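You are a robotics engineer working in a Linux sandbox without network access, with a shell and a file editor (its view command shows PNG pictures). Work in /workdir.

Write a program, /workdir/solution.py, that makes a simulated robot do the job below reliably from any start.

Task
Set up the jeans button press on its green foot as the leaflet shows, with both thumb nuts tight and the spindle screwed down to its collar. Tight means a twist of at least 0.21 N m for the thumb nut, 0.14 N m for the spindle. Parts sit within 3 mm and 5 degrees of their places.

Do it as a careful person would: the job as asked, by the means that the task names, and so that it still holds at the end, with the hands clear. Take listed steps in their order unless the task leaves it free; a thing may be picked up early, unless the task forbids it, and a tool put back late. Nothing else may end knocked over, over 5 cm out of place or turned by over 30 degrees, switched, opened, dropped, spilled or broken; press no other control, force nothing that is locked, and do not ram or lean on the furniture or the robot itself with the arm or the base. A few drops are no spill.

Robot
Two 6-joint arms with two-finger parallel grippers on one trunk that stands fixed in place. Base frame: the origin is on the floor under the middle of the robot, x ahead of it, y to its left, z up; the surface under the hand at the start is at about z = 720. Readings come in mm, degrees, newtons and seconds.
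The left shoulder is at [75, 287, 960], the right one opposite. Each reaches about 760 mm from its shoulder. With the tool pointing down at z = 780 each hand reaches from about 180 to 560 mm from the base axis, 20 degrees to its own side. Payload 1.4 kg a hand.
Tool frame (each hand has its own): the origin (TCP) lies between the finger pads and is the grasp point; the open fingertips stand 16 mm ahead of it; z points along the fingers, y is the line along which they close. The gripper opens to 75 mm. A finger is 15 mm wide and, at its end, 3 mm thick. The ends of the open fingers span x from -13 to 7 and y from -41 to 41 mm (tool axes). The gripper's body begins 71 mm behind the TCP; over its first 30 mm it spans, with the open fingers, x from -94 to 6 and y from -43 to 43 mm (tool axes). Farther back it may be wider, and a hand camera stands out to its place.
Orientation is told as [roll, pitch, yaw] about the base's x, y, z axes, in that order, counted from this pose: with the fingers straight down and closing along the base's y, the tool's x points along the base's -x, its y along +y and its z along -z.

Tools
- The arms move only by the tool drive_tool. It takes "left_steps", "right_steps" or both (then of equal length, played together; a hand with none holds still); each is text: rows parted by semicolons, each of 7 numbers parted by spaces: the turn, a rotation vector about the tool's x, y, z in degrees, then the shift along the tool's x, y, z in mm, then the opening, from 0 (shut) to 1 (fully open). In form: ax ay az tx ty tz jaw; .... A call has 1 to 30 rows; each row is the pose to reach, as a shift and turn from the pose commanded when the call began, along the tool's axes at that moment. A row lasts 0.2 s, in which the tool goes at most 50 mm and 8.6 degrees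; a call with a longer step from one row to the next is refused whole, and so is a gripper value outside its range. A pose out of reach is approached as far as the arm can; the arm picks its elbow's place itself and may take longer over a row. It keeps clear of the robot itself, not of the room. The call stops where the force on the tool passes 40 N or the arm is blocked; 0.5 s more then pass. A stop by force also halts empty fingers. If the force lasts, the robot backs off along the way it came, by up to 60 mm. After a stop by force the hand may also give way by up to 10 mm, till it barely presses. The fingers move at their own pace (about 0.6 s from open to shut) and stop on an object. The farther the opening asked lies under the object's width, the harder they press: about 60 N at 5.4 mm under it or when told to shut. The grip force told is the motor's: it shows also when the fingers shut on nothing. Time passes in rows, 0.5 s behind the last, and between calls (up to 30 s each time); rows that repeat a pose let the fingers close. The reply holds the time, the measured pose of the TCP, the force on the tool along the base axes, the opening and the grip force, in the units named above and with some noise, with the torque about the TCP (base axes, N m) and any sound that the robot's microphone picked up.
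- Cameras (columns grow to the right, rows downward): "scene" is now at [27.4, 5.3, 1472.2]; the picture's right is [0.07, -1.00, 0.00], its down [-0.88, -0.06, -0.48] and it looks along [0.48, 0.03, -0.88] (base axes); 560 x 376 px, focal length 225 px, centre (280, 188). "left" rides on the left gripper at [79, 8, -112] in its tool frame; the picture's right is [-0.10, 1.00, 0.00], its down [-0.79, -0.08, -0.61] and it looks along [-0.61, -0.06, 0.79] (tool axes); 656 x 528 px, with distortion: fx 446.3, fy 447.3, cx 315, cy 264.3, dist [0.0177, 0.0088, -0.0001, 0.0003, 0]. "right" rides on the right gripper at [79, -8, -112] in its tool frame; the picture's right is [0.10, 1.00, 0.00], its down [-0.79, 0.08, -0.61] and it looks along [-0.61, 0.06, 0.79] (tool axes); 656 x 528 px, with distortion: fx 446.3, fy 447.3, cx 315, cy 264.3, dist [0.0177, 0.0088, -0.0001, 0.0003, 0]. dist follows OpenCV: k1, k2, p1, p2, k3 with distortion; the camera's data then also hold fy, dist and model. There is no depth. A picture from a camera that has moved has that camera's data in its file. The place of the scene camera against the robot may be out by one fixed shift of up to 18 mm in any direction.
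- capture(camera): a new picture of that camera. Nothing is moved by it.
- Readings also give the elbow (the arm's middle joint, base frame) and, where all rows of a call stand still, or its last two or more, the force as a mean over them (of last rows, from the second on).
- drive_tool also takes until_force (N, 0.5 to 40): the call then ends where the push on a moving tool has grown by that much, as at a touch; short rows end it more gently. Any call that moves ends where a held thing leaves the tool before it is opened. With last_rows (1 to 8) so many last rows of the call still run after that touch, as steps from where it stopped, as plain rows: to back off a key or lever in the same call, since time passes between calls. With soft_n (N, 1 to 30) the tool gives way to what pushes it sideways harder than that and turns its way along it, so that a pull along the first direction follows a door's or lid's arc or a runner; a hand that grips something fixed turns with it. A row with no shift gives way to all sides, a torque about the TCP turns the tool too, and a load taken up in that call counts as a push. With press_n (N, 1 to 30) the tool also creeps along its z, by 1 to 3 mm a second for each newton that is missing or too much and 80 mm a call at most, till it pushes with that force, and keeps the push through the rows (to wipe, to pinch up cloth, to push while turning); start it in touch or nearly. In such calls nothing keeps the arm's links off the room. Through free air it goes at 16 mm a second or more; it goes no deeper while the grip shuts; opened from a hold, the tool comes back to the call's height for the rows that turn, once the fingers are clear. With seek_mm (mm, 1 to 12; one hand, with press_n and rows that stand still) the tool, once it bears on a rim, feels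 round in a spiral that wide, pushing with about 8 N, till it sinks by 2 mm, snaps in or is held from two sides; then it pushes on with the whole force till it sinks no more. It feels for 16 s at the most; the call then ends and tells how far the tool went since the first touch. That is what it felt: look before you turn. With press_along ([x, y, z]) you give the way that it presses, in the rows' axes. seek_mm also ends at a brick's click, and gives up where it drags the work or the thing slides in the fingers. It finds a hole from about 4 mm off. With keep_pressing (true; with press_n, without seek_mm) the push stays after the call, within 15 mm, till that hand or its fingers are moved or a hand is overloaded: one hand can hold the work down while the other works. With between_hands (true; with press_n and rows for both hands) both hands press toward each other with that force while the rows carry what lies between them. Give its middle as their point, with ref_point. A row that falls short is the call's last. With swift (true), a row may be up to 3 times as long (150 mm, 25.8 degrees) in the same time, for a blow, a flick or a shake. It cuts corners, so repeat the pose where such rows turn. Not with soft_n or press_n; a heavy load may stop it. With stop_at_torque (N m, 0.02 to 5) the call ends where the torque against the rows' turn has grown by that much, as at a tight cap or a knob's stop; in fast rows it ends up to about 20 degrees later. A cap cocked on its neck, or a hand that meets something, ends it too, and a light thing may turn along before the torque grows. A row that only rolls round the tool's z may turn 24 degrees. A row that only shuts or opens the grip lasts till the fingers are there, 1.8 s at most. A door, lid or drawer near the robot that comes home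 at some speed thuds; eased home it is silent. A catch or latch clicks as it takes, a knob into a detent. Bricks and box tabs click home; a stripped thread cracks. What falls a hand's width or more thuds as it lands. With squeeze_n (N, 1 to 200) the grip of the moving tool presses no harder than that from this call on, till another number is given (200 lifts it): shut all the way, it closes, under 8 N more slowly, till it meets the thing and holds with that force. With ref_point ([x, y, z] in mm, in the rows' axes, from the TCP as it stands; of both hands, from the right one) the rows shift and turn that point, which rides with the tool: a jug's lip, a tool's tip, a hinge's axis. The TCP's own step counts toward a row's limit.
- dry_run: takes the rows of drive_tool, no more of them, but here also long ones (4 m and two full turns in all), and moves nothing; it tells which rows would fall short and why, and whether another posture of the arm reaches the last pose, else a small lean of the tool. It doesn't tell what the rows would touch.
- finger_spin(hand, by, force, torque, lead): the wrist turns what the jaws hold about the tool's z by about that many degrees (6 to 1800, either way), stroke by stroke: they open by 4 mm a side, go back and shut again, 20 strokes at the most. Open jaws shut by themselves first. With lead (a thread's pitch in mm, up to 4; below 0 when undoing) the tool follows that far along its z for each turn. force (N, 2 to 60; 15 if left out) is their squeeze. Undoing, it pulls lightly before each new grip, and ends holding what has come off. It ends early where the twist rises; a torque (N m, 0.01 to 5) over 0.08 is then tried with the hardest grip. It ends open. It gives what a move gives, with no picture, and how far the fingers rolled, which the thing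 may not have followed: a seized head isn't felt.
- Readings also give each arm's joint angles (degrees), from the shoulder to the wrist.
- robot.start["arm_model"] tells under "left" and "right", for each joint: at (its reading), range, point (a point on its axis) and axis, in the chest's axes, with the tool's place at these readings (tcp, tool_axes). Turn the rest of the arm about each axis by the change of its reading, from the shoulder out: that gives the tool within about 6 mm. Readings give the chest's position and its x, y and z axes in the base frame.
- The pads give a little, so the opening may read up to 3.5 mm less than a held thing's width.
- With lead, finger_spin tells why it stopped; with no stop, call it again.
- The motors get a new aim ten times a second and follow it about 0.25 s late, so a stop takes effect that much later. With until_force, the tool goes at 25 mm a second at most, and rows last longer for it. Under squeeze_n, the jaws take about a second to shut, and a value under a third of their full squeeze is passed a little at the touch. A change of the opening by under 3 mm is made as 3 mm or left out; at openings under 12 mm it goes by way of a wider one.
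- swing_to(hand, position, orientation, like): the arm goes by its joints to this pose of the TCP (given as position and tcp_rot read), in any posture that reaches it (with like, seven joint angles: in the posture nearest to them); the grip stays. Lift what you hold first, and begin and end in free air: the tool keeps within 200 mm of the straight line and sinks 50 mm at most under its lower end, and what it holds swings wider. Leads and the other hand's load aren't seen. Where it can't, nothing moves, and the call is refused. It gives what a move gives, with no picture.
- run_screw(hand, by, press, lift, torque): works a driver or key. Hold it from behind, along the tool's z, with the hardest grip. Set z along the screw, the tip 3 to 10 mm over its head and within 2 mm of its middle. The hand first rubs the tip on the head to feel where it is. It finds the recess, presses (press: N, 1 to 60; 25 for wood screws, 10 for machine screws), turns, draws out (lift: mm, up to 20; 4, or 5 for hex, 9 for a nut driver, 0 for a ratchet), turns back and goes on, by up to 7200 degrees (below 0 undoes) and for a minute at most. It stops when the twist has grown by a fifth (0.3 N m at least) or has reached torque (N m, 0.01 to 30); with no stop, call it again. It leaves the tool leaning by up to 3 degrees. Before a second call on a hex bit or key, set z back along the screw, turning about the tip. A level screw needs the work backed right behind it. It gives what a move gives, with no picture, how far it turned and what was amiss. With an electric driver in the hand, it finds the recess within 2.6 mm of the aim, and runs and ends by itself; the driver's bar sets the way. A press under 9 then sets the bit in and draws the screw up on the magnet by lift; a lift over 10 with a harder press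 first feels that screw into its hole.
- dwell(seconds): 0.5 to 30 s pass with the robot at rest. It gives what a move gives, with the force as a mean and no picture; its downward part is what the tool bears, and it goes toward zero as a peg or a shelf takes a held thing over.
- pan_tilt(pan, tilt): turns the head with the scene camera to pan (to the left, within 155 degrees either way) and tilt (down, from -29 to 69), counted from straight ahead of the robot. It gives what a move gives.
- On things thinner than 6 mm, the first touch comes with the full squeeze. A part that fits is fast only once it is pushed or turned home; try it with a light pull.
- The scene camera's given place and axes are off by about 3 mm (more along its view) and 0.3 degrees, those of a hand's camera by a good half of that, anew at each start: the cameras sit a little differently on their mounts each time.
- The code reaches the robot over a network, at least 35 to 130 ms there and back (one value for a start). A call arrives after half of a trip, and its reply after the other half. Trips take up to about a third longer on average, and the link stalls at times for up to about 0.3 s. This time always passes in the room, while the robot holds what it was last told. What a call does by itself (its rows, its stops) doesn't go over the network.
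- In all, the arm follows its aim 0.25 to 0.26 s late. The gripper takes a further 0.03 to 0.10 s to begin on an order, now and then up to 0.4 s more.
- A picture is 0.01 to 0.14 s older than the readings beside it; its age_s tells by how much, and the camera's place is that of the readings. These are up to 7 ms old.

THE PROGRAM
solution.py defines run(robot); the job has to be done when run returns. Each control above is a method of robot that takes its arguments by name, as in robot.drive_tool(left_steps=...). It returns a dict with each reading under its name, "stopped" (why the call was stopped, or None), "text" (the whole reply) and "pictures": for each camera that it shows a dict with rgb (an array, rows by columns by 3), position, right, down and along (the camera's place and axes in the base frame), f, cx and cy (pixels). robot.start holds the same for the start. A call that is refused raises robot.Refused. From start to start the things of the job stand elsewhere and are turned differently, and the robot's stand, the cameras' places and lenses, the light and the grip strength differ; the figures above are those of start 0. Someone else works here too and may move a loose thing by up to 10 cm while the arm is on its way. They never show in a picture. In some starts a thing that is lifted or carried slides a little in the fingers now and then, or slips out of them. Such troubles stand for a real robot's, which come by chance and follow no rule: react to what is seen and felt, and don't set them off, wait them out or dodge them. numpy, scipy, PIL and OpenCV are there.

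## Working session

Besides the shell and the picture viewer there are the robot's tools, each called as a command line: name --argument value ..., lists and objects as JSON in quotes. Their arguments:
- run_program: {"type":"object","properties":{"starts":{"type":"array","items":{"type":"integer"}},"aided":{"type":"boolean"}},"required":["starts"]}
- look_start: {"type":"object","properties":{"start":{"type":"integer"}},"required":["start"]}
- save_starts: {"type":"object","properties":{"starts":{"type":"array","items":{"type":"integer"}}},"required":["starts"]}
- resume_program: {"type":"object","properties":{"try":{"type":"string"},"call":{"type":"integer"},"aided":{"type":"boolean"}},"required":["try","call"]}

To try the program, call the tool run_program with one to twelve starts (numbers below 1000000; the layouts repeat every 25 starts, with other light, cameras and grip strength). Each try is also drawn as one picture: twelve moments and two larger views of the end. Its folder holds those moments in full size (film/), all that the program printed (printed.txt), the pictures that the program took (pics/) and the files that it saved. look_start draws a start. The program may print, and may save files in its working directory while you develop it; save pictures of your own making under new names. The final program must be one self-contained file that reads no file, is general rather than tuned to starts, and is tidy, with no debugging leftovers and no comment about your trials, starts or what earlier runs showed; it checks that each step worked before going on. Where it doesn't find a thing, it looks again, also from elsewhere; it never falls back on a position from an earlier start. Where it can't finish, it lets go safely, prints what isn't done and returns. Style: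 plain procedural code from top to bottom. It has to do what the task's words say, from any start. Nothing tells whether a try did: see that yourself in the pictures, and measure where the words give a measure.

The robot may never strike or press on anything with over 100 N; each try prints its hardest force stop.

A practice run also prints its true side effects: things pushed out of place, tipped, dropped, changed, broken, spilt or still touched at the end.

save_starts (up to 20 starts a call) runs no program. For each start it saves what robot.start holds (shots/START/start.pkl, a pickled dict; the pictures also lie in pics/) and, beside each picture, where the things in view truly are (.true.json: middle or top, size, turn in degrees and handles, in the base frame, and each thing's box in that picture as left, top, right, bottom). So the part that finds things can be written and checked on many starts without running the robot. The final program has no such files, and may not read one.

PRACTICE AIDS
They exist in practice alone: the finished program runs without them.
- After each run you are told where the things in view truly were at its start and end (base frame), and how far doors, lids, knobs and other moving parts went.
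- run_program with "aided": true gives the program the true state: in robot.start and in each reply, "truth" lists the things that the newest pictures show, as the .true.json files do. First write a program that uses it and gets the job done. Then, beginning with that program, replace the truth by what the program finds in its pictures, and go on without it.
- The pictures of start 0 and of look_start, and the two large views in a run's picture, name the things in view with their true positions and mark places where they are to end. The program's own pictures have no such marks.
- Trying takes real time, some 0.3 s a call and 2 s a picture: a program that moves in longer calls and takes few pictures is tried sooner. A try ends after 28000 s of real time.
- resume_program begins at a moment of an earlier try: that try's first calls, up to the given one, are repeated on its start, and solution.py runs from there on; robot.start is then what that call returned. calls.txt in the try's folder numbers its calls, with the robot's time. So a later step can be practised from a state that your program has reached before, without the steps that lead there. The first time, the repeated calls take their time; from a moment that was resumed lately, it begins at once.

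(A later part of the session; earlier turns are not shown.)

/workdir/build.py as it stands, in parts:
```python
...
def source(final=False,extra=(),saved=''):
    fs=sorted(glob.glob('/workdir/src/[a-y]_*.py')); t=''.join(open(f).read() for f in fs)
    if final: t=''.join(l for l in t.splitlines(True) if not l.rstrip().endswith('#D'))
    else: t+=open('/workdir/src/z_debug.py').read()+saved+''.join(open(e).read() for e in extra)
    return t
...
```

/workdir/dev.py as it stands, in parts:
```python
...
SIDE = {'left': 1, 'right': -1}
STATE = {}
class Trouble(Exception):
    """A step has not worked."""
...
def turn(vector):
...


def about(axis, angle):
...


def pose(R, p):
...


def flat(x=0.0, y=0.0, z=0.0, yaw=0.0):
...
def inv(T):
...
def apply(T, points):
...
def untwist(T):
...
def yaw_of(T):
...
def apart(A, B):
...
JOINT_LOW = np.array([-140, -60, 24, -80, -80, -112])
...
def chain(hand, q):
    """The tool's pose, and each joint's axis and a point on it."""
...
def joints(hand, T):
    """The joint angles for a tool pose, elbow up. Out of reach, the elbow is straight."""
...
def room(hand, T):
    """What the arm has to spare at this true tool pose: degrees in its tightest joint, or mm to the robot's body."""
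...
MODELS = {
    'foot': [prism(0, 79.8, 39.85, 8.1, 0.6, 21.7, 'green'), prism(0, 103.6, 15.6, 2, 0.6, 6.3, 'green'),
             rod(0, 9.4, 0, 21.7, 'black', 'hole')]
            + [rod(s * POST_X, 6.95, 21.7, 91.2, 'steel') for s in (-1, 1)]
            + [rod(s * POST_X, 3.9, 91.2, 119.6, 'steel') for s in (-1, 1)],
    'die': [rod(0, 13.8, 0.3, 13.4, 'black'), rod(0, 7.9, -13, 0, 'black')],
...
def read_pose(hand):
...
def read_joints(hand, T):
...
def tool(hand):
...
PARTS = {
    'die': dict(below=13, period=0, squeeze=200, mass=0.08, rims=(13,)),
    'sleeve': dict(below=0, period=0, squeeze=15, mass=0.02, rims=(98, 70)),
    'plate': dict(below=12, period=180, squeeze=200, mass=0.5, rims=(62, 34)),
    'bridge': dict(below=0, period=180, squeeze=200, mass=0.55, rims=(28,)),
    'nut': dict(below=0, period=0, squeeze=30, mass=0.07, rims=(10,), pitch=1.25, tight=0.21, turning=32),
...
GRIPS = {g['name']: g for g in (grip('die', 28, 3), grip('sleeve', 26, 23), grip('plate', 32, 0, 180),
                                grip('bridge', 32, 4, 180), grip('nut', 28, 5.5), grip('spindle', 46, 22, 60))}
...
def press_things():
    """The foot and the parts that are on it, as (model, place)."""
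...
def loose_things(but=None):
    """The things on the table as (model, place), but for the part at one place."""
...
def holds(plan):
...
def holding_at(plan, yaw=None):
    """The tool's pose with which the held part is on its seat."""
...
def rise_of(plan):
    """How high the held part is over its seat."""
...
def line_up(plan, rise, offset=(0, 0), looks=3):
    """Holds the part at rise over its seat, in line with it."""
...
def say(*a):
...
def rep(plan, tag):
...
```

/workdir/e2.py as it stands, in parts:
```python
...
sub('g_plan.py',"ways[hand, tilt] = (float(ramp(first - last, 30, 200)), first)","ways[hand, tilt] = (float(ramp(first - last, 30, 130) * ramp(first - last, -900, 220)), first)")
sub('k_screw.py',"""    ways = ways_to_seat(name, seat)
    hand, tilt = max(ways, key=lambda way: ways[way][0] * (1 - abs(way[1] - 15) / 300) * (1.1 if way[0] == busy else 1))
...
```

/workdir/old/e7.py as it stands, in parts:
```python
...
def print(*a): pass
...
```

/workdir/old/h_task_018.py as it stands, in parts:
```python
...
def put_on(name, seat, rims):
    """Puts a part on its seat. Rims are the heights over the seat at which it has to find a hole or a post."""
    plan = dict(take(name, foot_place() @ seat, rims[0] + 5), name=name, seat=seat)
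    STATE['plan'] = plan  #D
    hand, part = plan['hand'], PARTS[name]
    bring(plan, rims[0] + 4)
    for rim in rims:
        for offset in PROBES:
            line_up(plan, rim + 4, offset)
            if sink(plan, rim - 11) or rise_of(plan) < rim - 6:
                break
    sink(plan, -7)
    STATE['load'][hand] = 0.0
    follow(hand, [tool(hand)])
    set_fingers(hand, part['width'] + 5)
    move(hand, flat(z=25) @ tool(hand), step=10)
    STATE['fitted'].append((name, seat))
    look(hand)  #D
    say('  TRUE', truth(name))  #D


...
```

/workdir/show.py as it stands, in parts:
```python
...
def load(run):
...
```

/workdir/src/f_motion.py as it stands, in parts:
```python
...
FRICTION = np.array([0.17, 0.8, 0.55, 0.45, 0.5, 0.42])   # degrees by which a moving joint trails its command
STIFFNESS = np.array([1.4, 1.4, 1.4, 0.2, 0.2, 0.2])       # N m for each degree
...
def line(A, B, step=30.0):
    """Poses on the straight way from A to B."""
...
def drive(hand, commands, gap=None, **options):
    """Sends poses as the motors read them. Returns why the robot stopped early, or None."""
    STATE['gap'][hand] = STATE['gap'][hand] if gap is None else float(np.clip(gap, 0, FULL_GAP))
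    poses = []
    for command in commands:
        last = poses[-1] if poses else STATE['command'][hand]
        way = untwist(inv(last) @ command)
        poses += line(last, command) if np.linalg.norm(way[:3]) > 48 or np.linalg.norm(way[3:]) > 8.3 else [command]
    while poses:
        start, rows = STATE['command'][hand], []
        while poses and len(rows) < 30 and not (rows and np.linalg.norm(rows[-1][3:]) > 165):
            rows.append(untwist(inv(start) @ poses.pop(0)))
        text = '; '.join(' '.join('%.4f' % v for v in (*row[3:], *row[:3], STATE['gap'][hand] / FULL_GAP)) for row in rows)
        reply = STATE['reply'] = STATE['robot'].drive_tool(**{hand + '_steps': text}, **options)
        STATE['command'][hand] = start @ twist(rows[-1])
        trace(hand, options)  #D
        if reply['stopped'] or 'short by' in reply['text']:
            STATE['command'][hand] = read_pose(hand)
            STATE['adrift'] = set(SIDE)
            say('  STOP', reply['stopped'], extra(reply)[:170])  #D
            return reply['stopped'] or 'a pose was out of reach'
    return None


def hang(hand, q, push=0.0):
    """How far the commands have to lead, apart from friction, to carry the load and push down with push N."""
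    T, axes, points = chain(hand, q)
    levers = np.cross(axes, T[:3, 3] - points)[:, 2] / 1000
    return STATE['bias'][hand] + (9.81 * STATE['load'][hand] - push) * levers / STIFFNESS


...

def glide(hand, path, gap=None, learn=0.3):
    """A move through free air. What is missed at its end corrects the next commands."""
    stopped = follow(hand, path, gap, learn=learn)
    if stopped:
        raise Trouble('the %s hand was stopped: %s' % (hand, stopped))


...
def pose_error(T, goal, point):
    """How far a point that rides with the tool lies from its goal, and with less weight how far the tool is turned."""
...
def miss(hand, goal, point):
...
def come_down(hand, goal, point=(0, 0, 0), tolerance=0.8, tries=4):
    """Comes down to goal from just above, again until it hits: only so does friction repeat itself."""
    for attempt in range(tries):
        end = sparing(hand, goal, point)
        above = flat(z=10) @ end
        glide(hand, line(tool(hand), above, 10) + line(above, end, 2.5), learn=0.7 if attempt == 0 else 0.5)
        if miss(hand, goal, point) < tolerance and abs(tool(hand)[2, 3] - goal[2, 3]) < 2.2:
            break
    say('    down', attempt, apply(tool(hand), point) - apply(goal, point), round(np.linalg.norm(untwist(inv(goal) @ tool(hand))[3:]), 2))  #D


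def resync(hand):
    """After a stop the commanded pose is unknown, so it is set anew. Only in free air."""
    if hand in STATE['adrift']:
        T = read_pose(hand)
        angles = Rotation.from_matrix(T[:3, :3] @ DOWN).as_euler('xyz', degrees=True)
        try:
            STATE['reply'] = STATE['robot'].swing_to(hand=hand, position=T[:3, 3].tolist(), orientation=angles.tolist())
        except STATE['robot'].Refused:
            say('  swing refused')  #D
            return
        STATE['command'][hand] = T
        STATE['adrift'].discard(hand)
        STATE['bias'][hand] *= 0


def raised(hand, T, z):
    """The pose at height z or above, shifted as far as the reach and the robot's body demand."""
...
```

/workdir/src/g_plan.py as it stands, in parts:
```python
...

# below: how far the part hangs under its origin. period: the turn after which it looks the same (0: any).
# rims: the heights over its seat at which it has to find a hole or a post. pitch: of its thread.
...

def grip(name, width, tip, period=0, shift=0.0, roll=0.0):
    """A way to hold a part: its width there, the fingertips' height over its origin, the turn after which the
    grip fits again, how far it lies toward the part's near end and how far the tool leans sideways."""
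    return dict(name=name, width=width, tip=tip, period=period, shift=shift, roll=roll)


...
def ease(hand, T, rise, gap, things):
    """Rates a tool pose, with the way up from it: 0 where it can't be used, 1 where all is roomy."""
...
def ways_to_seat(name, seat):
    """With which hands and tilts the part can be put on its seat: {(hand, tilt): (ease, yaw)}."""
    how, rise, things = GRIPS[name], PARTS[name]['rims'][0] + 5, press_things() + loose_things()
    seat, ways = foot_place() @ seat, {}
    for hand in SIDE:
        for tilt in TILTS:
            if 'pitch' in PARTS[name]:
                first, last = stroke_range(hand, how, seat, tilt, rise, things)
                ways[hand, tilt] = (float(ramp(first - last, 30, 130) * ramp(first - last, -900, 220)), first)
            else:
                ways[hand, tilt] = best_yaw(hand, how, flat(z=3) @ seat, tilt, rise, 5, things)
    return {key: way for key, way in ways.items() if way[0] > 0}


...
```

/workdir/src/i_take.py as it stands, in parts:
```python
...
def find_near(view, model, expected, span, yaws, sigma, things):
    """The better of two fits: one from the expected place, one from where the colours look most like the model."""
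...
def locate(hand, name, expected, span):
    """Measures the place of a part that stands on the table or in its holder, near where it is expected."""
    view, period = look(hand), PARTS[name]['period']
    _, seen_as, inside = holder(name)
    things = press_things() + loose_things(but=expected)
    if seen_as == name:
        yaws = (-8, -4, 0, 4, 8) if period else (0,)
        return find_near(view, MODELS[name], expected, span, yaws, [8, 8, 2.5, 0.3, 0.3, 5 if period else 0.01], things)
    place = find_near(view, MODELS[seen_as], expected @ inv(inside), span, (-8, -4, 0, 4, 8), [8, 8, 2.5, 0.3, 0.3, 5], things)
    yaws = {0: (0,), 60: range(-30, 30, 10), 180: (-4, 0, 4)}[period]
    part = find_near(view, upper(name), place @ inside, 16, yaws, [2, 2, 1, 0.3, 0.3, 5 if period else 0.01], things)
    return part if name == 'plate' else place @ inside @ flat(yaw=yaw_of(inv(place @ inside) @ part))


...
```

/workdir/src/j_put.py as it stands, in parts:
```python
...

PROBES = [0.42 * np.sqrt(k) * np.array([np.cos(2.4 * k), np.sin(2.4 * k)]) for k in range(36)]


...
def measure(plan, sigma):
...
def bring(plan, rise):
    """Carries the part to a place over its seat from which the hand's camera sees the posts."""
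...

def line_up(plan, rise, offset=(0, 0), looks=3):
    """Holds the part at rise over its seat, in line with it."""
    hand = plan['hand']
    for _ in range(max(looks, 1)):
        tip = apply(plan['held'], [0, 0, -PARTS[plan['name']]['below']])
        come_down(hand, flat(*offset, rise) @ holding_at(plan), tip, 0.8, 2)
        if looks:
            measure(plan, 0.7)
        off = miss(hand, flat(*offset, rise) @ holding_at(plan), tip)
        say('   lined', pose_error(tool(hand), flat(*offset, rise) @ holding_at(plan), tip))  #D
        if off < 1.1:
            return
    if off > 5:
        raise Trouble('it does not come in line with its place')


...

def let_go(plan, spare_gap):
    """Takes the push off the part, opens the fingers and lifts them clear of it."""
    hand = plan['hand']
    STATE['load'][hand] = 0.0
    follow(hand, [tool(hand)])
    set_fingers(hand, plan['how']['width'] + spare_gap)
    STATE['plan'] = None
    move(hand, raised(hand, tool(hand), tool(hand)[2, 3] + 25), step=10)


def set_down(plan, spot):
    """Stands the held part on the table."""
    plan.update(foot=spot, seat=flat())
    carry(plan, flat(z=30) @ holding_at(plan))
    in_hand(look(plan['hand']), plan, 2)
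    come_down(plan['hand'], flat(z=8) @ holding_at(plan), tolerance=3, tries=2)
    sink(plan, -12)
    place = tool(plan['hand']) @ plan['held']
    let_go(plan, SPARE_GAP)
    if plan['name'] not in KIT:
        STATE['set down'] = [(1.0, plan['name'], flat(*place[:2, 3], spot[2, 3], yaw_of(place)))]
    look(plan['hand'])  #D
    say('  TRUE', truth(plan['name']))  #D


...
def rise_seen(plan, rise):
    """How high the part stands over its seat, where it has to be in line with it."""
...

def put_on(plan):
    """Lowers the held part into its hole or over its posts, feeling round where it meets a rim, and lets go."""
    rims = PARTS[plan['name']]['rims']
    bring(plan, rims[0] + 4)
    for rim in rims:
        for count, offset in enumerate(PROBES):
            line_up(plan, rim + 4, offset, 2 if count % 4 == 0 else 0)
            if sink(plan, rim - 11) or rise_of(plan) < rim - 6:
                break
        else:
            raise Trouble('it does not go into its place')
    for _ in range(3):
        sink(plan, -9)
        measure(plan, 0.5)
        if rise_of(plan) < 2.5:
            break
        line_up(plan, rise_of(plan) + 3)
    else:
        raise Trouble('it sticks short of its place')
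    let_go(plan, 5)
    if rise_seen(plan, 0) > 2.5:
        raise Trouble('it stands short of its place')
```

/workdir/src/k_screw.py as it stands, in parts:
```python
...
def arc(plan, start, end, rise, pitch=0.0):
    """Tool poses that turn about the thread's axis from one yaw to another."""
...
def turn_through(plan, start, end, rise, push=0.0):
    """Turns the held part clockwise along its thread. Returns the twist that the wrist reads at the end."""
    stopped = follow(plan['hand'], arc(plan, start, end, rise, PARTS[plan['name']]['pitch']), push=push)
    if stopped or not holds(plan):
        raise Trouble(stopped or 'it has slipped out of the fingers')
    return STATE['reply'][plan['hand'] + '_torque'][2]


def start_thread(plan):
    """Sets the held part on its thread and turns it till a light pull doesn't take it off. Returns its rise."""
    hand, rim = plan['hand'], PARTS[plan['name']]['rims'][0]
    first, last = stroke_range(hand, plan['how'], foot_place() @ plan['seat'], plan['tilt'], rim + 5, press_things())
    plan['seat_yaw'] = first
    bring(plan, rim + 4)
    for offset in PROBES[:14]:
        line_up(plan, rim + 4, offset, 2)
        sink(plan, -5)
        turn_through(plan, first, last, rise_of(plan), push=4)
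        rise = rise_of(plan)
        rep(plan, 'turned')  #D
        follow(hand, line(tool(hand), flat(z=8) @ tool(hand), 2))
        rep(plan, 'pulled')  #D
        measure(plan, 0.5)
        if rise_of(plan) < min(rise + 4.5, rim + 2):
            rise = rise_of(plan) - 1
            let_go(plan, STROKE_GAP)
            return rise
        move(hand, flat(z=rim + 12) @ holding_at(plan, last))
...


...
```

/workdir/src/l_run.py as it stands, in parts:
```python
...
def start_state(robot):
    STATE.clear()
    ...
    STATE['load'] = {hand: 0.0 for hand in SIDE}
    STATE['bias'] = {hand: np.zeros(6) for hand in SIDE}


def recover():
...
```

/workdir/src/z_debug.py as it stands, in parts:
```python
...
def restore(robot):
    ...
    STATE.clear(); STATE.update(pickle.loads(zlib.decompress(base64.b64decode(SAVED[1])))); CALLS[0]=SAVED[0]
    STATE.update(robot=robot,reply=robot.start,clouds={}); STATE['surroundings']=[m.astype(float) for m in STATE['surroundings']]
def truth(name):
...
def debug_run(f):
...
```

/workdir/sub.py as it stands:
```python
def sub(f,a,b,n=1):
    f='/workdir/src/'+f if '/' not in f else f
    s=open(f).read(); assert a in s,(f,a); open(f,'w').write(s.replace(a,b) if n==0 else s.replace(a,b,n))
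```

```bash
cd /workdir
python3 - <<'E'
from sub import sub
s=open('src/f_motion.py').read()
i=s.index('def hang('); j=s.index('def glide(')
s=s[:i]+'''def strain(hand, q, force):
    """How far the commands have to lead the joints for the tool to push with this force."""
    T, axes, points = chain(hand, q)
    return np.cross(axes, T[:3, 3] - points) @ force / 1000 / STIFFNESS


def follow(hand, path, gap=None, force=(0, 0, 0), learn=0.0):
    """Leads the tool through true poses, with each joint's command ahead by its friction and by the force."""
    last, command = joints(hand, read_pose(hand)), joints(hand, STATE['command'][hand]) - STATE['strain'][hand]
    way, commands = np.zeros(6), []
    for T, push in zip(path, np.broadcast_to(force, (len(path), 3))):
        q = read_joints(hand, T)
        moves = np.abs(q - last) > 0.04
        way[moves], last[moves] = np.sign(q - last)[moves], q[moves]
        lead = STATE['bias'][hand] + strain(hand, q, [0, 0, 9.81 * STATE['load'][hand]]) + FRICTION * way
        command = np.where(way != 0, last + lead, command)
        STATE['strain'][hand] = strain(hand, q, push)
        commands.append(chain(hand, command + STATE['strain'][hand])[0])
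    stopped = drive(hand, commands, gap)
    if not stopped:
        STATE['bias'][hand] += learn * np.abs(way) * np.clip(last - joints(hand, read_pose(hand)), -3, 3)
    return stopped


'''+s[j:]
open('src/f_motion.py','w').write(s)
sub('f_motion.py',"""            STATE['command'][hand] = read_pose(hand)
            STATE['adrift'] = set(SIDE)""","""            STATE['command'][hand], STATE['strain'][hand] = read_pose(hand), np.zeros(6)
            STATE['adrift'] = set(SIDE)""")
sub('f_motion.py',"""        STATE['command'][hand] = T
        STATE['adrift'].discard(hand)
        STATE['bias'][hand] *= 0""","""        STATE['command'][hand], STATE['bias'][hand], STATE['strain'][hand] = T, np.zeros(6), np.zeros(6)
        STATE['adrift'].discard(hand)""")
sub('l_run.py',"""    STATE['bias'] = {hand: np.zeros(6) for hand in SIDE}
""","""    STATE['bias'] = {hand: np.zeros(6) for hand in SIDE}
    STATE['strain'] = {hand: np.zeros(6) for hand in SIDE}
""")
sub('k_screw.py',"push=push)","force=[0, 0, -push])")
sub('z_debug.py',"STATE.update(robot=robot,reply=robot.start,clouds={});","STATE.update(robot=robot,reply=robot.start,clouds={}); STATE.setdefault('strain',{h:np.zeros(6) for h in SIDE}); STATE.setdefault('set down',[]);")
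E
cat > x11.py <<'E'
def tip_of(plan):
    return apply(plan['held'], [0, 0, -13*(plan['name']=='die')])

def state(plan):
    T=inv(plan['foot']@plan['seat'])@tool(plan['hand'])@plan['held']; z=-13*(plan['name']=='die')
    return np.r_[apply(T,[0,0,z])-[0,0,z],untwist(T@flat(yaw=-(180*round(yaw_of(T)/180) if PARTS[plan['name']]['period'] else yaw_of(T))))[3:]]

def leaning(plan,u,angle,along,rise,err):
    T=holding_at(plan); pivot=apply(T,tip_of(plan))
    return flat(*(pivot+along*u+[err[0],err[1],rise]))@pose(turn(angle*np.cross([0,0,1],u))@about(2,err[2]),[0,0,0])@flat(*-pivot)@T

def sweep(plan,u,a,b,n,err):
    keys=np.linspace(a,b,n+1)[1:]
    return follow(plan['hand'],[leaning(plan,u,k[0],k[1],k[2],np.r_[err[:2],err[2]+k[5]*np.sin(2*np.pi*(i+1)/n)]) for i,k in enumerate(keys)],force=[k[3]*u+[0,0,-k[4]] for k in keys])

def trial(plan,rim,err,th,fl,fz,sgn):
    hand=plan['hand']
    line_up(plan,rim+7,(0,0),1)
    if plan['name']=='die': u=apply(flat(yaw=yaw_of(holding_at(plan))),[1,0,0])
    else: u=plan['foot'][:3,1]*np.sign(plan['foot'][0,1])*sgn; th=-th
    come_down(hand,leaning(plan,u,th,-3.5,rim+4,err),tip_of(plan),1.2,2)
    keys=[(th,-3.5,rim+4,0,0,0),(th,-3.5,rim-0.5,0,fz,0),(th,1.5,rim-3,fl,fz,0),(th*0.7,1.5,rim-4,fl,fz,2),(0,0.5,rim-7,fl/2,fz,0),(0,0,rim-12,0,0,0)]
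    out=[state(plan)]
    for a,b,n in zip(keys,keys[1:],(3,8,8,7,4)):
        sweep(plan,u,a,b,n,err); out.append(state(plan))
    print(th,fl,fz,sgn,'IN ' if out[-1][2]<rim-7 else 'out',err,out[0][:2],np.array([o[2] for o in out]),out[2][[0,1,3,4]],out[-1][[0,1,3,4,5]])
    if not holds(plan): raise Trouble('lost')
    follow(hand,line(flat(z=rise_of(plan))@holding_at(plan),flat(z=rim+14)@holding_at(plan),3))

def trials(plan,rim,variants,count):
    rng=np.random.default_rng(1)
    for k in range(count):
        for v in variants:
            a=rng.uniform(0,6.28); trial(plan,rim,np.r_[rng.uniform(0.5,2)*np.array([np.cos(a),np.sin(a)]),rng.normal()*0.5],*v)
E
cat > x12.py <<'E'
def run(robot):
    restore(robot); plan=STATE['plan']; plan.setdefault('how',GRIPS['bridge'])
    trials(plan,29,[(10,2.5,3,1),(10,2.5,3,-1),(15,2,2,1)],5)
run=debug_run(run)
E
python3 build.py x11.py x12.py at=028_start0:363
```

```text
1671 lines
```

resume_program --try "028_start0" --call 363 --aided true

```text
start 0: the program ran to its end; ended at 742 s after 170 calls; force stops 0; side effects: press bridge is still touched; picture: runs/034_start0/film.png
truly, at the start (base frame, mm): cup die middle [437.0, -98.0, 756.0], turned -97.0 degrees; punch plate middle [431.0, 342.0, 743.0], turned -79.0 degrees; bridge middle [257.0, 10.0, 733.0], turned 108.0 degrees; spring sleeve middle [541.0, 149.0, 738.0], turned 28.0 degrees; spring sleeve middle [396.0, 216.0, 738.0], turned -64.0 degrees; thumb nut middle [375.0, -266.0, 728.0], turned -21.0 degrees; thumb nut middle [299.0, -253.0, 728.0], turned 111.0 degrees; spindle middle [426.0, -183.0, 765.0], turned -97.0 degrees; die block middle [431.0, -143.0, 738.0], turned -97.0 degrees; scrap tray middle [417.0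, -425.0, 737.0], turned -90.0 degrees; plate rest middle [431.0, 342.0, 731.0], turned -79.0 degrees
truly, at the end (base frame, mm): punch plate middle [416.0, 50.0, 779.0], turned 90.0 degrees; bridge middle [417.0, 50.0, 863.0], turned 90.0 degrees; thumb nut middle [375.0, -266.0, 728.0], turned -21.0 degrees; thumb nut middle [299.0, -253.0, 728.0], turned 111.0 degrees; spindle middle [425.0, -182.0, 765.0], turned -97.0 degrees; die block middle [430.0, -143.0, 738.0], turned -97.0 degrees; plate rest middle [430.0, 341.0, 731.0], turned -79.0 degrees; leaflet middle [752.0, 8.0, 853.0], turned -85.0 degrees; scrap tray middle [417.0, -425.0, 737.0], turned -90.0 degrees; clamp nut middle [407.0, -650.0, 869.0], turned -90.0 degrees; grader lid middle [407.0, -650.0, 844.0], turned -90.0 degrees; red sieve middle [407.0, -650.0, 822.0], turned -90.0 degrees; cracked sieve middle [407.0, -650.0, 801.0], turned -90.0 degrees
-10 2.5 3 1 IN  [-1.9 -0.1  0.2] [1.1 7. ] [33.2 28.7 22.  20.1 15.9 14.4] [  3.1  -2.8 -10.   -0.6] [-0.8  0.7 -0.2  0.   0.1]
-10 2.5 3 -1 IN  [ 0.9 -0.3  0.2] [ 0.3 -4.4] [32.3 28.4 21.2 18.  12.6 11.3] [-0.2  2.5 10.5  0.1] [ 1.1 -0.2  0.4 -0.4  0. ]
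-15 2 2 1 out [ 0.5 -1.   0.2] [-1.   2.6] [33.5 28.4 29.7 30.6 28.5 28.9] [  0.6  -1.6 -15.2  -0.3] [-3.8 -5.8 -1.6  0.2  0.1]
-10 2.5 3 1 IN  [1.6 0.3 0.3] [0.2 1.2] [34.4 28.6 20.3 18.1 15.7 15.8] [ 2.8 -2.9 -9.8 -0.6] [-0.6 -0.3  0.2 -0.4  0.1]
-10 2.5 3 -1 IN  [-0.8  1.5 -0.2] [ 0.7 -4.1] [33.  21.8 20.2 17.4 12.6 11. ] [ 0.3  2.4 10.   0.1] [ 0.9 -0.   0.   0.1 -0.1]
-15 2 2 1 IN  [-0.7  0.2 -0.1] [-0.9  4.5] [33.1 28.1 28.9 21.  16.2 14.3] [  1.8  -0.  -15.1  -0.4] [ 0.1 -0.4 -0.2 -0.3 -0.1]
-10 2.5 3 1 IN  [0.3 0.9 0. ] [0.2 4.2] [35.9 28.6 23.1 21.  16.4 14.2] [ 4.  -2.9 -9.8 -0.5] [-0.2 -0.3 -0.3 -0.3 -0.3]
-10 2.5 3 -1 IN  [-0.2  1.2  0.5] [ 0.4 -3.5] [32.4 20.6 20.9 16.7 11.5 10.5] [-0.7  2.1 10.   0.3] [ 2.7 -1.   0.1 -0.2  0.5]
-15 2 2 1 out [ 1.5 -0.4 -0.1] [-0.8  4.5] [33.  28.6 29.9 30.5 28.8 28.9] [  0.3  -2.1 -14.9  -0.2] [-2.3 -7.1 -1.9  0.3 -0.1]
-10 2.5 3 1 IN  [-0.1  0.7  0.1] [-0.   3.3] [31.3 28.9 25.4 22.3 19.8 19.3] [  3.1  -2.9 -10.1  -0.2] [ 0.2 -0.2 -0.3  0.2 -0. ]
-10 2.5 3 -1 IN  [ 1.1  1.  -0.2] [ 0.3 -4.6] [35.  28.1 20.5 17.6 12.4 11.4] [-0.1  2.  10.4 -0. ] [ 1.5 -0.3  0.3 -0.4 -0.3]
-15 2 2 1 out [-1.4 -1.2  0.3] [-1.3  6.1] [32.8 27.6 28.3 29.6 28.4 28.3] [  0.7   2.1 -14.8  -0.3] [-2.5 -3.2 -1.3  0.3  0.3]
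-10 2.5 3 1 IN  [-1.2 -0.2  0.1] [0.3 5.3] [31.1 28.3 21.4 20.1 16.2 16.5] [  3.7  -3.1 -10.1  -0.9] [-0.4  0.5 -0.3 -0.2 -0.1]
-10 2.5 3 -1 IN  [-1.1 -1.4 -0.3] [-0.2 -2.4] [30.2 28.8 20.7 18.7 13.5 13.2] [-1.1  2.   9.8  0.1] [-0.2  0.6  0.1 -0.2 -0.2]
-15 2 2 1 IN  [-0.1  1.8 -0. ] [2.  4.4] [35.1 28.  23.5 21.5 17.8 15.5] [  3.8  -3.3 -15.2  -0.4] [ 1.3  0.2 -0.1 -0.1  0. ]
```

```bash
cd /workdir
grep -n "plan\|TROUBLE\|gripped" runs/031_start3/printed.txt | cut -c1-170 | head -40; grep -A12 -m1 gripped runs/031_start3/printed.txt | cut -c1-150
```

```text
15:[47 70] plan {'ease': 0.43, 'name': 'die', 'hand': 'right', 'tilt': 30, 'yaw': 12.0, 'seat_yaw': 358.54}
19:[51 77] TROUBLE die it is not where it was seen [([541.0, -169.0, 756.0], -78.0, 0), ([550.0, -213.0, 738.0], -78.0, 0)]
21:[53 81] plan {'ease': 0.43, 'name': 'die', 'hand': 'right', 'tilt': 30, 'yaw': 12.0, 'seat_yaw': 358.54}
25:[57 87] TROUBLE die it is not where it was seen [([541.0, -169.0, 756.0], -78.0, 0), ([550.0, -213.0, 738.0], -78.0, 0)]
27:[59 91] plan {'ease': 0.43, 'name': 'die', 'hand': 'right', 'tilt': 30, 'yaw': 12.0, 'seat_yaw': 358.54}
33:[69 107]   gripped 26.7 55.8 [-1.1  0.5  0.2 -0.1  0.   0.2]
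188:[269 356] TROUBLE die it does not go into its place [([519.0, 52.0, 757.0], -90.0, 1), ([549.0, -212.0, 738.0], -77.0, 0)]
305:[431 554] plan {'ease': 0.87, 'name': 'sleeve', 'hand': 'left', 'tilt': 30, 'yaw': 340.0, 'seat_yaw': 328.54}
309:[442 571]   gripped 25.1 10.8 [ 0.4  0.5  1.2 -0.4 -0.3 -0.3]
329:[484 616] plan {'ease': 0.78, 'name': 'sleeve', 'hand': 'left', 'tilt': 40, 'yaw': 0.0, 'seat_yaw': 338.54}
333:[497 637]   gripped 24.4 11.9 [ 0.5  0.6  0.3 -0.4  0.  -0.4]
353:[541 684] plan {'ease': 0.66, 'name': 'plate', 'hand': 'left', 'tilt': 35, 'yaw': 279.0, 'seat_yaw': 268.54}
359:[552 701]   gripped 31.7 55.5 [ 0.   0.1 -0.   0.1 -0.1  0.3]
379:[589 740] plan {'ease': 0.7, 'name': 'bridge', 'hand': 'left', 'tilt': 35, 'yaw': 318.0, 'seat_yaw': 268.54}
383:[600 756]   gripped 32.0 56.1 [ 0.2 -0.6 -0.2  0.1 -0.3 -0.5]
402:[631 789] plan {'ease': 0.73, 'name': 'nut', 'hand': 'left', 'tilt': 40, 'yaw': 330.0, 'seat_yaw': 35.22}
406:[644 810]   gripped 26.7 25.8 [-2.9  1.2  0.8 -0.3 -0.6  0.2]
461:[757 1044] plan {'ease': 0.69, 'name': 'nut', 'hand': 'left', 'tilt': 35, 'yaw': 310.0, 'seat_yaw': 55.27}
465:[769 1062]   gripped 27.1 26.2 [ 1.8 -1.2  3.1  0.2 -0.1 -0.3]
560:[922 1404] plan {'ease': 0.58, 'name': 'spindle', 'hand': 'right', 'tilt': 45, 'yaw': -18.0, 'seat_yaw': 96.99}
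566:[929 1415] TROUBLE spindle it is not where it was seen [([558.0, -251.0, 765.0], -77.0, 0)]
568:[931 1419] plan {'ease': 0.58, 'name': 'spindle', 'hand': 'right', 'tilt': 45, 'yaw': -18.0, 'seat_yaw': 96.99}
574:[941 1434]   gripped 42.6 56.0 [ 1.  -0.4  0.8  0.2  0.1  0. ]
580:[949 1447] TROUBLE spindle the right hand was stopped: stopped in row 4 (right hand): the force on the tool passed its limit at 40 N (the readings are from after the 
585:[956 1455] TROUBLE spindle the right hand was stopped: stopped in row 3 (right hand): the force on the tool passed its limit at 40 N (the readings are from after the 
590:[963 1462] TROUBLE spindle the right hand was stopped: stopped in row 3 (right hand): the force on the tool passed its limit at 40 N (the readings are from after the 
595:[970 1470] TROUBLE spindle the right hand was stopped: stopped in row 4 (right hand): the force on the tool passed its limit at 40 N (the readings are from after the 
[69 107]   gripped 26.7 55.8 [-1.1  0.5  0.2 -0.1  0.   0.2]
[72 110]   in hand die 0.85 72 [-0.7 -0.3 -0.3  0.9  0.3 -0. ] y 0.1
[75 115]   in hand die 0.83 70 [-0.  -0.   0.   0.1  0.1 -0. ] y 0.2
[75 115]   press 0.78 385 [-0.5 -0.  -0.9  0.   0.2  0. ]
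[77 118]     down 1 [-0.8 -0.6 -0.9] 0.21
[79 120]   in hand die 0.81 68 [ 0.  -0.3  0.1 -0.1  0.   0. ] y 0.1
[79 120]   press 0.82 358 [ 0.4  0.1 -0.3  0.   0.  -0.1]
[79 120]    lined [ 0.7  1.7  1.1  0.  -0.  -0.1]
[80 122]     down 0 [ 0.5 -0.3  0.4] 0.36
[82 122]   in hand die 0.9 76 [ 0.  -0.1  0.  -0.1 -0.   0. ] y 0.1
[82 122]   press 0.82 360 [ 0.3  0.3  0.   0.1 -0.  -0. ]
[82 122]    lined [-0.6  0.6 -0.3 -0.   0.  -0.2]
[85 126]   blocked at 11.32 behind 5.5 [ 0.5 -0.8] [2.5, 2.8, 2.5]
```

```bash
cd /workdir && cat > x12.py <<'E'
def run(robot):
    restore(robot); plan=STATE['plan']
    trials(plan,12.5,[(10,2.5,3,1),(7,2.5,3,1),(10,1.5,3,1)],5)
run=debug_run(run)
E
python3 build.py x11.py x12.py at=031_start3:75
```

```text
1671 lines
```

resume_program --try "031_start3" --call 75 --aided true

```text
start 3: the program ran to its end; ended at 157 s after 28 calls; force stops 3, the hardest at 40 N; side effects: press die is still touched; picture: runs/035_start3/film.png
truly, at the start (base frame, mm): cup die middle [541.0, -169.0, 756.0], turned -78.0 degrees; punch plate middle [575.0, 249.0, 743.0], turned -82.0 degrees; bridge middle [446.0, 279.0, 733.0], turned -40.0 degrees; spring sleeve middle [432.0, 173.0, 738.0], turned -99.0 degrees; thumb nut middle [626.0, 65.0, 728.0], turned 127.0 degrees; thumb nut middle [450.0, 87.0, 728.0], turned -9.0 degrees; spindle middle [559.0, -253.0, 765.0], turned -78.0 degrees; plate rest middle [575.0, 249.0, 731.0], turned -82.0 degrees; die block middle [550.0, -213.0, 738.0], turned -78.0 degrees
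truly, at the end (base frame, mm): cup die middle [508.0, 44.0, 757.0], turned -90.0 degrees; punch plate middle [575.0, 249.0, 743.0], turned -82.0 degrees; bridge middle [446.0, 279.0, 733.0], turned -40.0 degrees; spring sleeve middle [683.0, 282.0, 738.0], turned 0.0 degrees; spring sleeve middle [432.0, 173.0, 738.0], turned -99.0 degrees; thumb nut middle [626.0, 65.0, 728.0], turned 127.0 degrees; thumb nut middle [450.0, 87.0, 728.0], turned -9.0 degrees; spindle middle [558.0, -251.0, 765.0], turned -77.0 degrees; plate rest middle [575.0, 249.0, 731.0], turned -82.0 degrees; die block middle [549.0, -212.0, 738.0], turned -77.0 degrees; leaflet middle [861.0, 10.0, 853.0], turned -85.0 degrees
10 2.5 3 1 out [-1.9 -0.1  0.2] [ 13.4 -11.3] [46.1 66.6 15.5 10.7  7.2 12.8] [-0.7  4.7  9.1 -0.1] [  9.8 -17.1  -2.7  -1.9   0. ]
7 2.5 3 1 IN  [ 0.9 -0.3  0.2] [0.1 1.6] [14.8 11.8  4.4  4.6  1.3 -0.1] [ 1.4 -6.   6.7 -0.5] [-0.5  0.8  1.   0.3  0. ]
ion.py", line 1670, in run
    trials(plan,12.5,[(10,2.5,3,1),(7,2.5,3,1),(10,1.5,3,1)],5)
    ~~~~~~^^^^^^^^^^^^^^^^^^^^^^^^^^^^^^^^^^^^^^^^^^^^^^^^^^^^^
  File "solution.py", line 1667, in trials
    a=rng.uniform(0,6.28); trial(plan,rim,np.r_[rng.uniform(0.5,2)*np.array([np.cos(a),np.sin(a)]),rng.normal()*0.5],*v)
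                           ~~~~~^^^^^^^^^^^^^^^^^^^^^^^^^^^^^^^^^^^^^^^^^^^^^^^^^^^^^^^^^^^^^^^^^^^^^^^^^^^^^^^^^^^^^^^^
  File "solution.py", line 1654, in trial
    come_down(hand,leaning(plan,u,th,-3.5,rim+4,err),tip_of(plan),1.2,2)
    ~~~~~~~~~^^^^^^^^^^^^^^^^^^^^^^^^^^^^^^^^^^^^^^^^^^^^^^^^^^^^^^^^^^^
  File "solution.py", line 751, in come_down
    glide(hand, line(tool(hand), above, 10) + line(above, end, 2.5), learn=0.7 if attempt == 0 else 0.5)
    ~~~~~^^^^^^^^^^^^^^^^^^^^^^^^^^^^^^^^^^^^^^^^^^^^^^^^^^^^^^^^^^^^^^^^^^^^^^^^^^^^^^^^^^^^^^^^^^^^^^^
  File "solution.py", line 717, in glide
    raise Trouble('the %s hand was stopped: %s' % (hand, stopped))
<run_path>.Trouble: the right hand was stopped: stopped in row 7 (right hand): the force on the tool passed its limit at 40 N (the readings are from after the stop); the commanded pose is now the measured one
```

```bash
cd /workdir && cat runs/035_start3/debug.txt | cut -c1-250 | head -30; python3 - <<'E'
from dev import *
L=pickle.load(open('runs/035_start3/log.pkl','rb')); STATE.update(L['state'])
for t in L['trace']:
    print(t['call'],joints(t['hand'],t['cmd']),joints(t['hand'],t['read']),t['F'],(t['stopped'] or '')[:40])
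E
```

```text
[76 117]     down 0 [ 0.7 -0.   1.3] 0.48
[78 118]   in hand die 0.88 74 [ 0.1 -0.4  0.1 -0.1 -0.1  0. ] y 0.1
[78 118]   press 0.8 368 [ 0.3 -0.  -0.3  0.  -0.  -0.1]
[78 118]    lined [-0.2  0.3 -1.6 -0.   0.   0.3]
[80 122]     down 1 [17.1 13.2 29.6] 5.63
[82 124]   STOP stopped in row 5 (right hand): the force on the tool passed its limit at 40 N (the readings are from after the stop); the commanded pose is now the measured one right joints allow a turn about the tool's z of: [80.0, 0.0] | stops so f
[83 125]   STOP stopped in row 3 (right hand): the force on the tool passed its limit at 40 N (the readings are from after the stop); the commanded pose is now the measured one right joints allow a turn about the tool's z of: [80.0, 0.0] | stops so f
[88 134]     down 1 [2.6 2.5 1.8] 0.49
[90 135]   in hand die 0.84 71 [-0.1  0.2  0.2 -0.   0.   0. ] y 0.2
[90 135]   press 0.77 349 [1.8 1.2 0.2 0.  0.  0.1]
[90 135]    lined [-3.8 -0.7 -1.7 -0.1  0.  -0.1]
[91 137]     down 0 [ 1.   0.4 -1.7] 0.55
[99 152]     down 1 [0.2 0.3 1.6] 0.24
[101 153]   in hand die 0.86 73 [ 0.1 -0.2  0.3 -0.1  0.   0. ] y 0.1
[101 153]   press 0.81 370 [-0.1 -0.1  0.   0.  -0.  -0. ]
[101 153]    lined [ 0.2 -0.  -1.7  0.  -0.   0.1]
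[103 157]   STOP stopped in row 7 (right hand): the force on the tool passed its limit at 40 N (the readings are from after the stop); the commanded pose is now the measured one right joints allow a turn about the tool's z of: [80.0, -10.0] | stops s
[103 157] ion.py", line 1670, in run
    trials(plan,12.5,[(10,2.5,3,1),(7,2.5,3,1),(10,1.5,3,1)],5)
    ~~~~~~^^^^^^^^^^^^^^^^^^^^^^^^^^^^^^^^^^^^^^^^^^^^^^^^^^^^^
  File "solution.py", line 1667, in trials
    a=rng.uniform(0,6.28); trial(plan,rim,np.r_[rng.uniform(0.5,2)*np.array([np.cos(a),np.sin(a)]),rng.normal()*0.5],*v)
                           ~~~~~^^^^^^^^^^^^^^^^^^^^^^^^^^^^^^^^^^^^^^^^^^^^^^^^^^^^^^^^^^^^^^^^^^^^^^^^^^^^^^^^^^^^^^^^
  File "solution.py", line 1654, in trial
    come_down(hand,leaning(plan,u,th,-3.5,rim+4,err),tip_of(plan),1.2,2)
    ~~~~~~~~~^^^^^^^^^^^^^^^^^^^^^^^^^^^^^^^^^^^^^^^^^^^^^^^^^^^^^^^^^^^
  File "solution.py", line 751, in come_down
    glide(hand, line(tool(hand), above, 10) + line(above, end, 2.5), learn=0.7 if attempt == 0 else 0.5)
    ~~~~~^^^^^^^^^^^^^^^^^^^^^^^^^^^^^^^^^^^^^^^^^^^^^^^^^^^^^^^^^^^^^^^^^^^^^^^^^^^^^^^^^^^^^^^^^^^^^^^
  File "solution.py", line 717, in glide
76 [ 41.1  64.1  53.9  35.  -18.4 -37.3] [ 41.2  63.5  53.6  36.1 -17.8 -37. ] [0.1, -0.9, 1.6] 
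79 [ 39.1  82.8  14.4  62.4 -10.6 -36.1] [ 39.3  82.3  16.   62.8 -11.3 -36.3] [-1.0, -0.9, 1.2] 
80 [ 39.1  83.   14.7  62.6 -10.6 -36.1] [ 39.3  77.9  18.3  59.  -11.2 -36.3] [-3.9, -2.7, 5.9] 
81 [ 39.   84.2  16.8  62.5 -10.2 -37. ] [ 39.3  76.2  18.3  55.9 -11.  -36.5] [-3.3, -1.6, 13.6] 
82 [ 38.   84.   17.1  59.6 -11.5 -35.9] [ 39.3  77.5  25.2  57.3 -11.3 -36.5] [-2.1, -1.4, -2.2] stopped in row 5 (right hand): the force
83 [ 39.   76.6  30.4  51.  -13.4 -36. ] [ 39.2  78.1  25.1  57.8 -11.1 -36.3] [5.4, 5.6, -1.6] stopped in row 3 (right hand): the force
84 [ 41.1  66.5  53.2  34.6 -18.5 -36.1] [ 40.5  66.4  51.6  33.8 -18.3 -36.3] [10.5, 7.0, 0.2] 
85 [ 41.4  67.3  53.2  33.7 -17.2 -37. ] [ 41.   66.   51.6  32.3 -18.2 -36.9] [3.3, 2.6, 2.8] 
86 [ 41.4  64.   49.4  39.1 -17.2 -36.3] [ 41.   64.2  50.6  37.  -17.6 -36.3] [0.9, 0.1, -3.2] 
87 [ 41.4  66.1  51.2  36.9 -16.4 -36.3] [ 41.1  63.9  52.   35.9 -17.  -36.4] [0.3, -0.1, 1.7] 
88 [ 41.4  65.8  52.5  36.8 -17.6 -36.3] [ 41.2  64.1  52.6  36.1 -17.4 -36.4] [1.0, 1.6, 0.5] 
91 [ 39.6  75.2  33.2  52.4 -11.8 -36.1] [ 39.8  72.9  35.   50.3 -12.5 -36.4] [-11.1, -8.4, -0.8] 
92 [ 40.1  76.9  33.6  53.3 -13.1 -37.2] [ 40.   74.8  31.7  52.6 -13.  -36.9] [-10.0, -8.3, 1.3] 
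93 [ 38.7  79.4  27.2  54.1 -13.3 -36. ] [ 39.5  77.7  27.6  52.6 -12.7 -36.5] [-10.7, -7.3, 0.3] 
94 [ 39.6  73.2  38.1  46.4 -14.7 -36.1] [ 39.9  72.9  37.5  47.  -14.  -36.5] [9.3, 9.5, 0.2] 
95 [ 41.2  66.8  53.1  35.7 -18.4 -36.1] [ 41.2  66.6  51.8  35.8 -17.  -36.4] [9.6, 8.9, -0.8] 
96 [ 41.5  67.7  53.1  34.8 -18.1 -37. ] [ 41.4  66.4  52.6  35.1 -17.4 -36.7] [-3.9, -4.0, 1.9] 
97 [ 41.6  63.8  50.5  39.7 -18.2 -37.4] [ 41.4  63.8  51.1  37.7 -17.9 -36.8] [7.3, 6.6, -3.3] 
98 [ 41.6  65.9  52.1  37.7 -16.9 -37.4] [ 41.5  63.7  52.4  36.8 -17.5 -37. ] [1.0, 0.3, 1.3] 
99 [ 41.6  66.   52.8  37.2 -18.1 -37.4] [ 41.5  64.   52.7  36.8 -17.9 -37. ] [0.4, -0.6, 1.3] 
102 [ 39.   83.9  15.   63.5 -10.2 -36.3] [ 39.2  76.7  18.8  57.5 -10.9 -36.5] [-5.1, -3.4, 6.9] 
103 [ 39.   85.1  15.8  64.1 -10.2 -36.3] [ 39.2  77.2  26.2  57.2 -11.  -36.6] [-4.3, -3.3, -3.5] stopped in row 7 (right hand): the force
```

```bash
cd /workdir
python3 - <<'E'
from sub import sub
s=open('src/j_put.py').read()
s=s.replace("""PROBES = [0.42 * np.sqrt(k) * np.array([np.cos(2.4 * k), np.sin(2.4 * k)]) for k in range(36)]
""","""# Sliding a leaning part over its rim until it drops in. Each stage: the lean, the shift along the slide,
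# the height over the rim, the push along the slide, the push down, and the wiggle about the vertical.
SLIDE = np.array([(10, -3.5, 4, 0, 0, 0), (10, -3.5, -0.5, 0, 3, 0), (10, 1.5, -3, 2.5, 3, 0), (7, 1.5, -4, 2.5, 3, 2),
                  (0, 0.5, -7, 1.2, 3, 0)])
""")
i=s.index('def line_up('); j=s.index('def let_go(')
s=s[:i]+'''def mouth_of(plan):
    """The point of the held part that first meets the press, in the tool's frame."""
    return apply(plan['held'], [0, 0, -PARTS[plan['name']]['pin']])


def line_up(plan, rise, looks=2):
    """Holds the part at rise over its seat, in line with it."""
    hand = plan['hand']
    for _ in range(looks):
        come_down(hand, flat(z=rise) @ holding_at(plan), mouth_of(plan), 0.8, 2)
        measure(plan, 0.7)
        off = miss(hand, flat(z=rise) @ holding_at(plan), mouth_of(plan))
        say('   lined', pose_error(tool(hand), flat(z=rise) @ holding_at(plan), mouth_of(plan)))  #D
        if off < 1.3:
            return
    if off > 6:
        raise Trouble('it does not come in line with its place')


def steer(plan, path, force=(0, 0, 0)):
    stopped = follow(plan['hand'], path, force=force)
    if stopped or not holds(plan):
        raise Trouble(stopped or 'it has slipped out of the fingers')


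def sink(plan, rise):
    """Goes down toward rise over the seat, in short steps. Returns whether the way was free."""
    start = rise_of(plan)
    levels = np.linspace(start, rise, int(np.ceil(max(start - rise, 1) / 5.5)) + 1)
    for high, low in zip(levels, levels[1:]):
        steer(plan, [flat(z=z) @ holding_at(plan) for z in np.linspace(high, low, 4)[1:]])
        if rise_of(plan) > low + 4:
            rep(plan, '  blocked')  #D
            return False
    rep(plan, '  sunk')  #D
    return True


def leaning(plan, way, lean, along, rise, yaw=0.0):
    """The tool's pose with which the part leans toward way about its mouth, which lies along way from its seat."""
    T = holding_at(plan)
    mouth = apply(T, mouth_of(plan))
    return pose(turn(lean * np.cross([0, 0, 1], way)) @ about(2, yaw), mouth + along * way + [0, 0, rise]) @ flat(*-mouth) @ T


def slide_ways(plan, rim):
    """The ways in which the part may lean for a slide, the roomiest first."""
    yaws = (90, 270) if PARTS[plan['name']]['period'] == 180 else range(0, 360, 45)
    ways = [apply(flat(yaw=yaw_of(plan['foot']) + yaw), [1, 0, 0]) for yaw in yaws]
    rated = [(ease(plan['hand'], leaning(plan, way, SLIDE[0, 0], 0, rim - 4), 18, plan['how']['width'], press_things()), way)
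             for way in ways]
    say('  ways', np.array([r for r, _ in rated]) * 10)  #D
    best = max(rating for rating, _ in rated)
    return [way for rating, way in sorted(rated, key=lambda r: -r[0]) if rating > 0.4 * best]


def slide_in(plan, rim, way):
    """Slides the leaning part over the rim, so that the pin's low edge dips into the hole and is led in."""
    forward = 1 if PARTS[plan['name']]['pin'] else -1
    come_down(plan['hand'], leaning(plan, way, SLIDE[0, 0], forward * SLIDE[0, 1], rim + SLIDE[0, 2]), mouth_of(plan), 1.2, 2)
    for stage, (start, end) in enumerate(zip(SLIDE, SLIDE[1:])):
        if stage == 3 and rise_of(plan) > rim - 3:
            steer(plan, [leaning(plan, way, start[0], 0, rim + z) for z in (0, 4, 8)])
            return False
        path, forces = [], []
        for share in np.arange(1, 9) / 8:
            lean, along, rise, ahead, down, wiggle = start + (end - start) * share
            path.append(leaning(plan, way, lean, forward * along, rim + rise, wiggle * np.sin(2 * np.pi * share)))
            forces.append(forward * ahead * way - [0, 0, down])
        steer(plan, path, forces)
        rep(plan, '   slide')  #D
    return True


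def pass_rim(plan, rim):
    """Gets the part's mouth past a rim: straight down if it will go, else by sliding it there."""
    line_up(plan, rim + 4)
    if sink(plan, rim - 7) and rise_of(plan) < rim - 4.5:
        return
    for way in (slide_ways(plan, rim) * 6)[:6]:
        line_up(plan, rim + 5, 1)
        if slide_in(plan, rim, way):
            return
    raise Trouble('it does not go into its place')


def work_down(plan):
    """Takes the part down to its seat, and rocks it where it binds."""
    ways = [apply(flat(yaw=yaw), [1, 0, 0]) for yaw in range(0, 360, 45)]
    for rock in (0, 1.2, 1.8, 2.4):
        sink(plan, -1)
        level = rise_of(plan) - 2
        steer(plan, [leaning(plan, way, rock, 0, level) for way in ways] + [leaning(plan, ways[0], 0, 0, level)], [0, 0, -4])
        measure(plan, 0.5)
        rep(plan, '  pushed')  #D
        if rise_of(plan) < 2.2:
            return
    raise Trouble('it sticks short of its place')


'''+s[j:]
i=s.index('def put_on(')
s=s[:i]+'''def put_on(plan):
    """Lowers the held part into its hole or over its posts, and lets go."""
    rims = PARTS[plan['name']]['rims']
    bring(plan, rims[0] + 4)
    for rim in rims:
        pass_rim(plan, rim)
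    work_down(plan)
    let_go(plan, 5)
    if rise_seen(plan, 0) > 2.5:
        raise Trouble('it stands short of its place')
'''
s=s.replace("""    follow(hand, [tool(hand)])
    set_fingers""","""    follow(hand, [tool(hand)])
    set_fingers""")
s=s.replace("    sink(plan, -12)\n","    sink(plan, -7)\n")
open('src/j_put.py','w').write(s)
s=open('src/g_plan.py').read()
i=s.index('# below:'); j=s.index('def grip(')
s=s[:i]+'''# below: how far the part hangs under its origin. pin: how much of that goes into a hole.
# period: the turn after which it looks the same (0: any). rims: the heights over its seat at which it has to
# find a hole or a post. pitch: of its thread. tight: the twist that it needs, in N m.
# squeeze, turning: the grip for carrying and for turning it, in N.
PARTS = {
    'die': dict(below=13, pin=13, period=0, squeeze=200, mass=0.08, rims=(12.5,)),
    'sleeve': dict(below=0, pin=0, period=0, squeeze=15, mass=0.02, rims=(98, 70)),
    'plate': dict(below=12, pin=0, period=180, squeeze=200, mass=0.5, rims=(62, 33.5)),
    'bridge': dict(below=0, pin=0, period=180, squeeze=200, mass=0.55, rims=(29,)),
    'nut': dict(below=0, pin=0, period=0, squeeze=30, mass=0.07, rims=(10,), pitch=1.25, tight=0.21, turning=32),
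    'spindle': dict(below=45, pin=45, period=60, squeeze=200, mass=0.12, rims=(45,), pitch=1.75, tight=0.14, turning=8),
}


'''+s[j:]
s=s.replace("how, rise, things = GRIPS[name], PARTS[name]['rims'][0] + 5, press_things() + loose_things()","how, rise, things = GRIPS[name], PARTS[name]['rims'][0] + 15, press_things() + loose_things()")
open('src/g_plan.py','w').write(s)
sub('f_motion.py',"        above = flat(z=10) @ end\n","        above = raised(hand, end, end[2, 3] + 10)\n")
sub('f_motion.py',"""        q = read_joints(hand, T)
        moves =""","""        q = read_joints(hand, T)
        if q[2] < min(JOINT_LOW[2] - 3, last[2] - 1):
            return 'a pose is out of reach'
        moves =""")
sub('f_motion.py',"""        STATE['strain'][hand] = strain(hand, q, push)
        commands.append(chain(hand, command + STATE['strain'][hand])[0])
    stopped""","""        pushing = strain(hand, q, push)
        commands.append(chain(hand, command + pushing)[0])
    STATE['strain'][hand] = pushing
    stopped""")
sub('i_take.py',"""    place = find_near(view, MODELS[seen_as], expected @ inv(inside), span,""","""    things = [(model, place) for model, place in things if apart(place, expected @ inv(inside)) > 30]
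    place = find_near(view, MODELS[seen_as], expected @ inv(inside), span,""")
sub('k_screw.py',"""    stopped = follow(plan['hand'], arc(plan, start, end, rise, PARTS[plan['name']]['pitch']), force=[0, 0, -push])
    if stopped or not holds(plan):
        raise Trouble(stopped or 'it has slipped out of the fingers')
""","""    steer(plan, arc(plan, start, end, rise, PARTS[plan['name']]['pitch']), [0, 0, -push])
""")
sub('k_screw.py',"""    for offset in PROBES[:14]:
        line_up(plan, rim + 4, offset, 2)
        sink(plan, -5)
""","""    for _ in range(10):
        line_up(plan, rim + 4)
        sink(plan, -5)
""")
sub('k_screw.py',"plan['tilt'], rim + 5, press_things())","plan['tilt'], rim + 15, press_things())")
E
cat > x12.py <<'E'
def run(robot):
    restore(robot); plan=STATE['plan']; rim=12.5; hand=plan['hand']
    for way in (slide_ways(plan,rim)*12)[:12]:
        line_up(plan,rim+5,1)
        ok=slide_in(plan,rim,way)
        print(ok,way,rise_of(plan).round(1))
        follow(hand,line(flat(z=rise_of(plan))@holding_at(plan),flat(z=rim+10)@holding_at(plan),3))
    put_on(plan)
run=debug_run(run)
E
python3 build.py x12.py at=031_start3:75
```

```text
1704 lines
```

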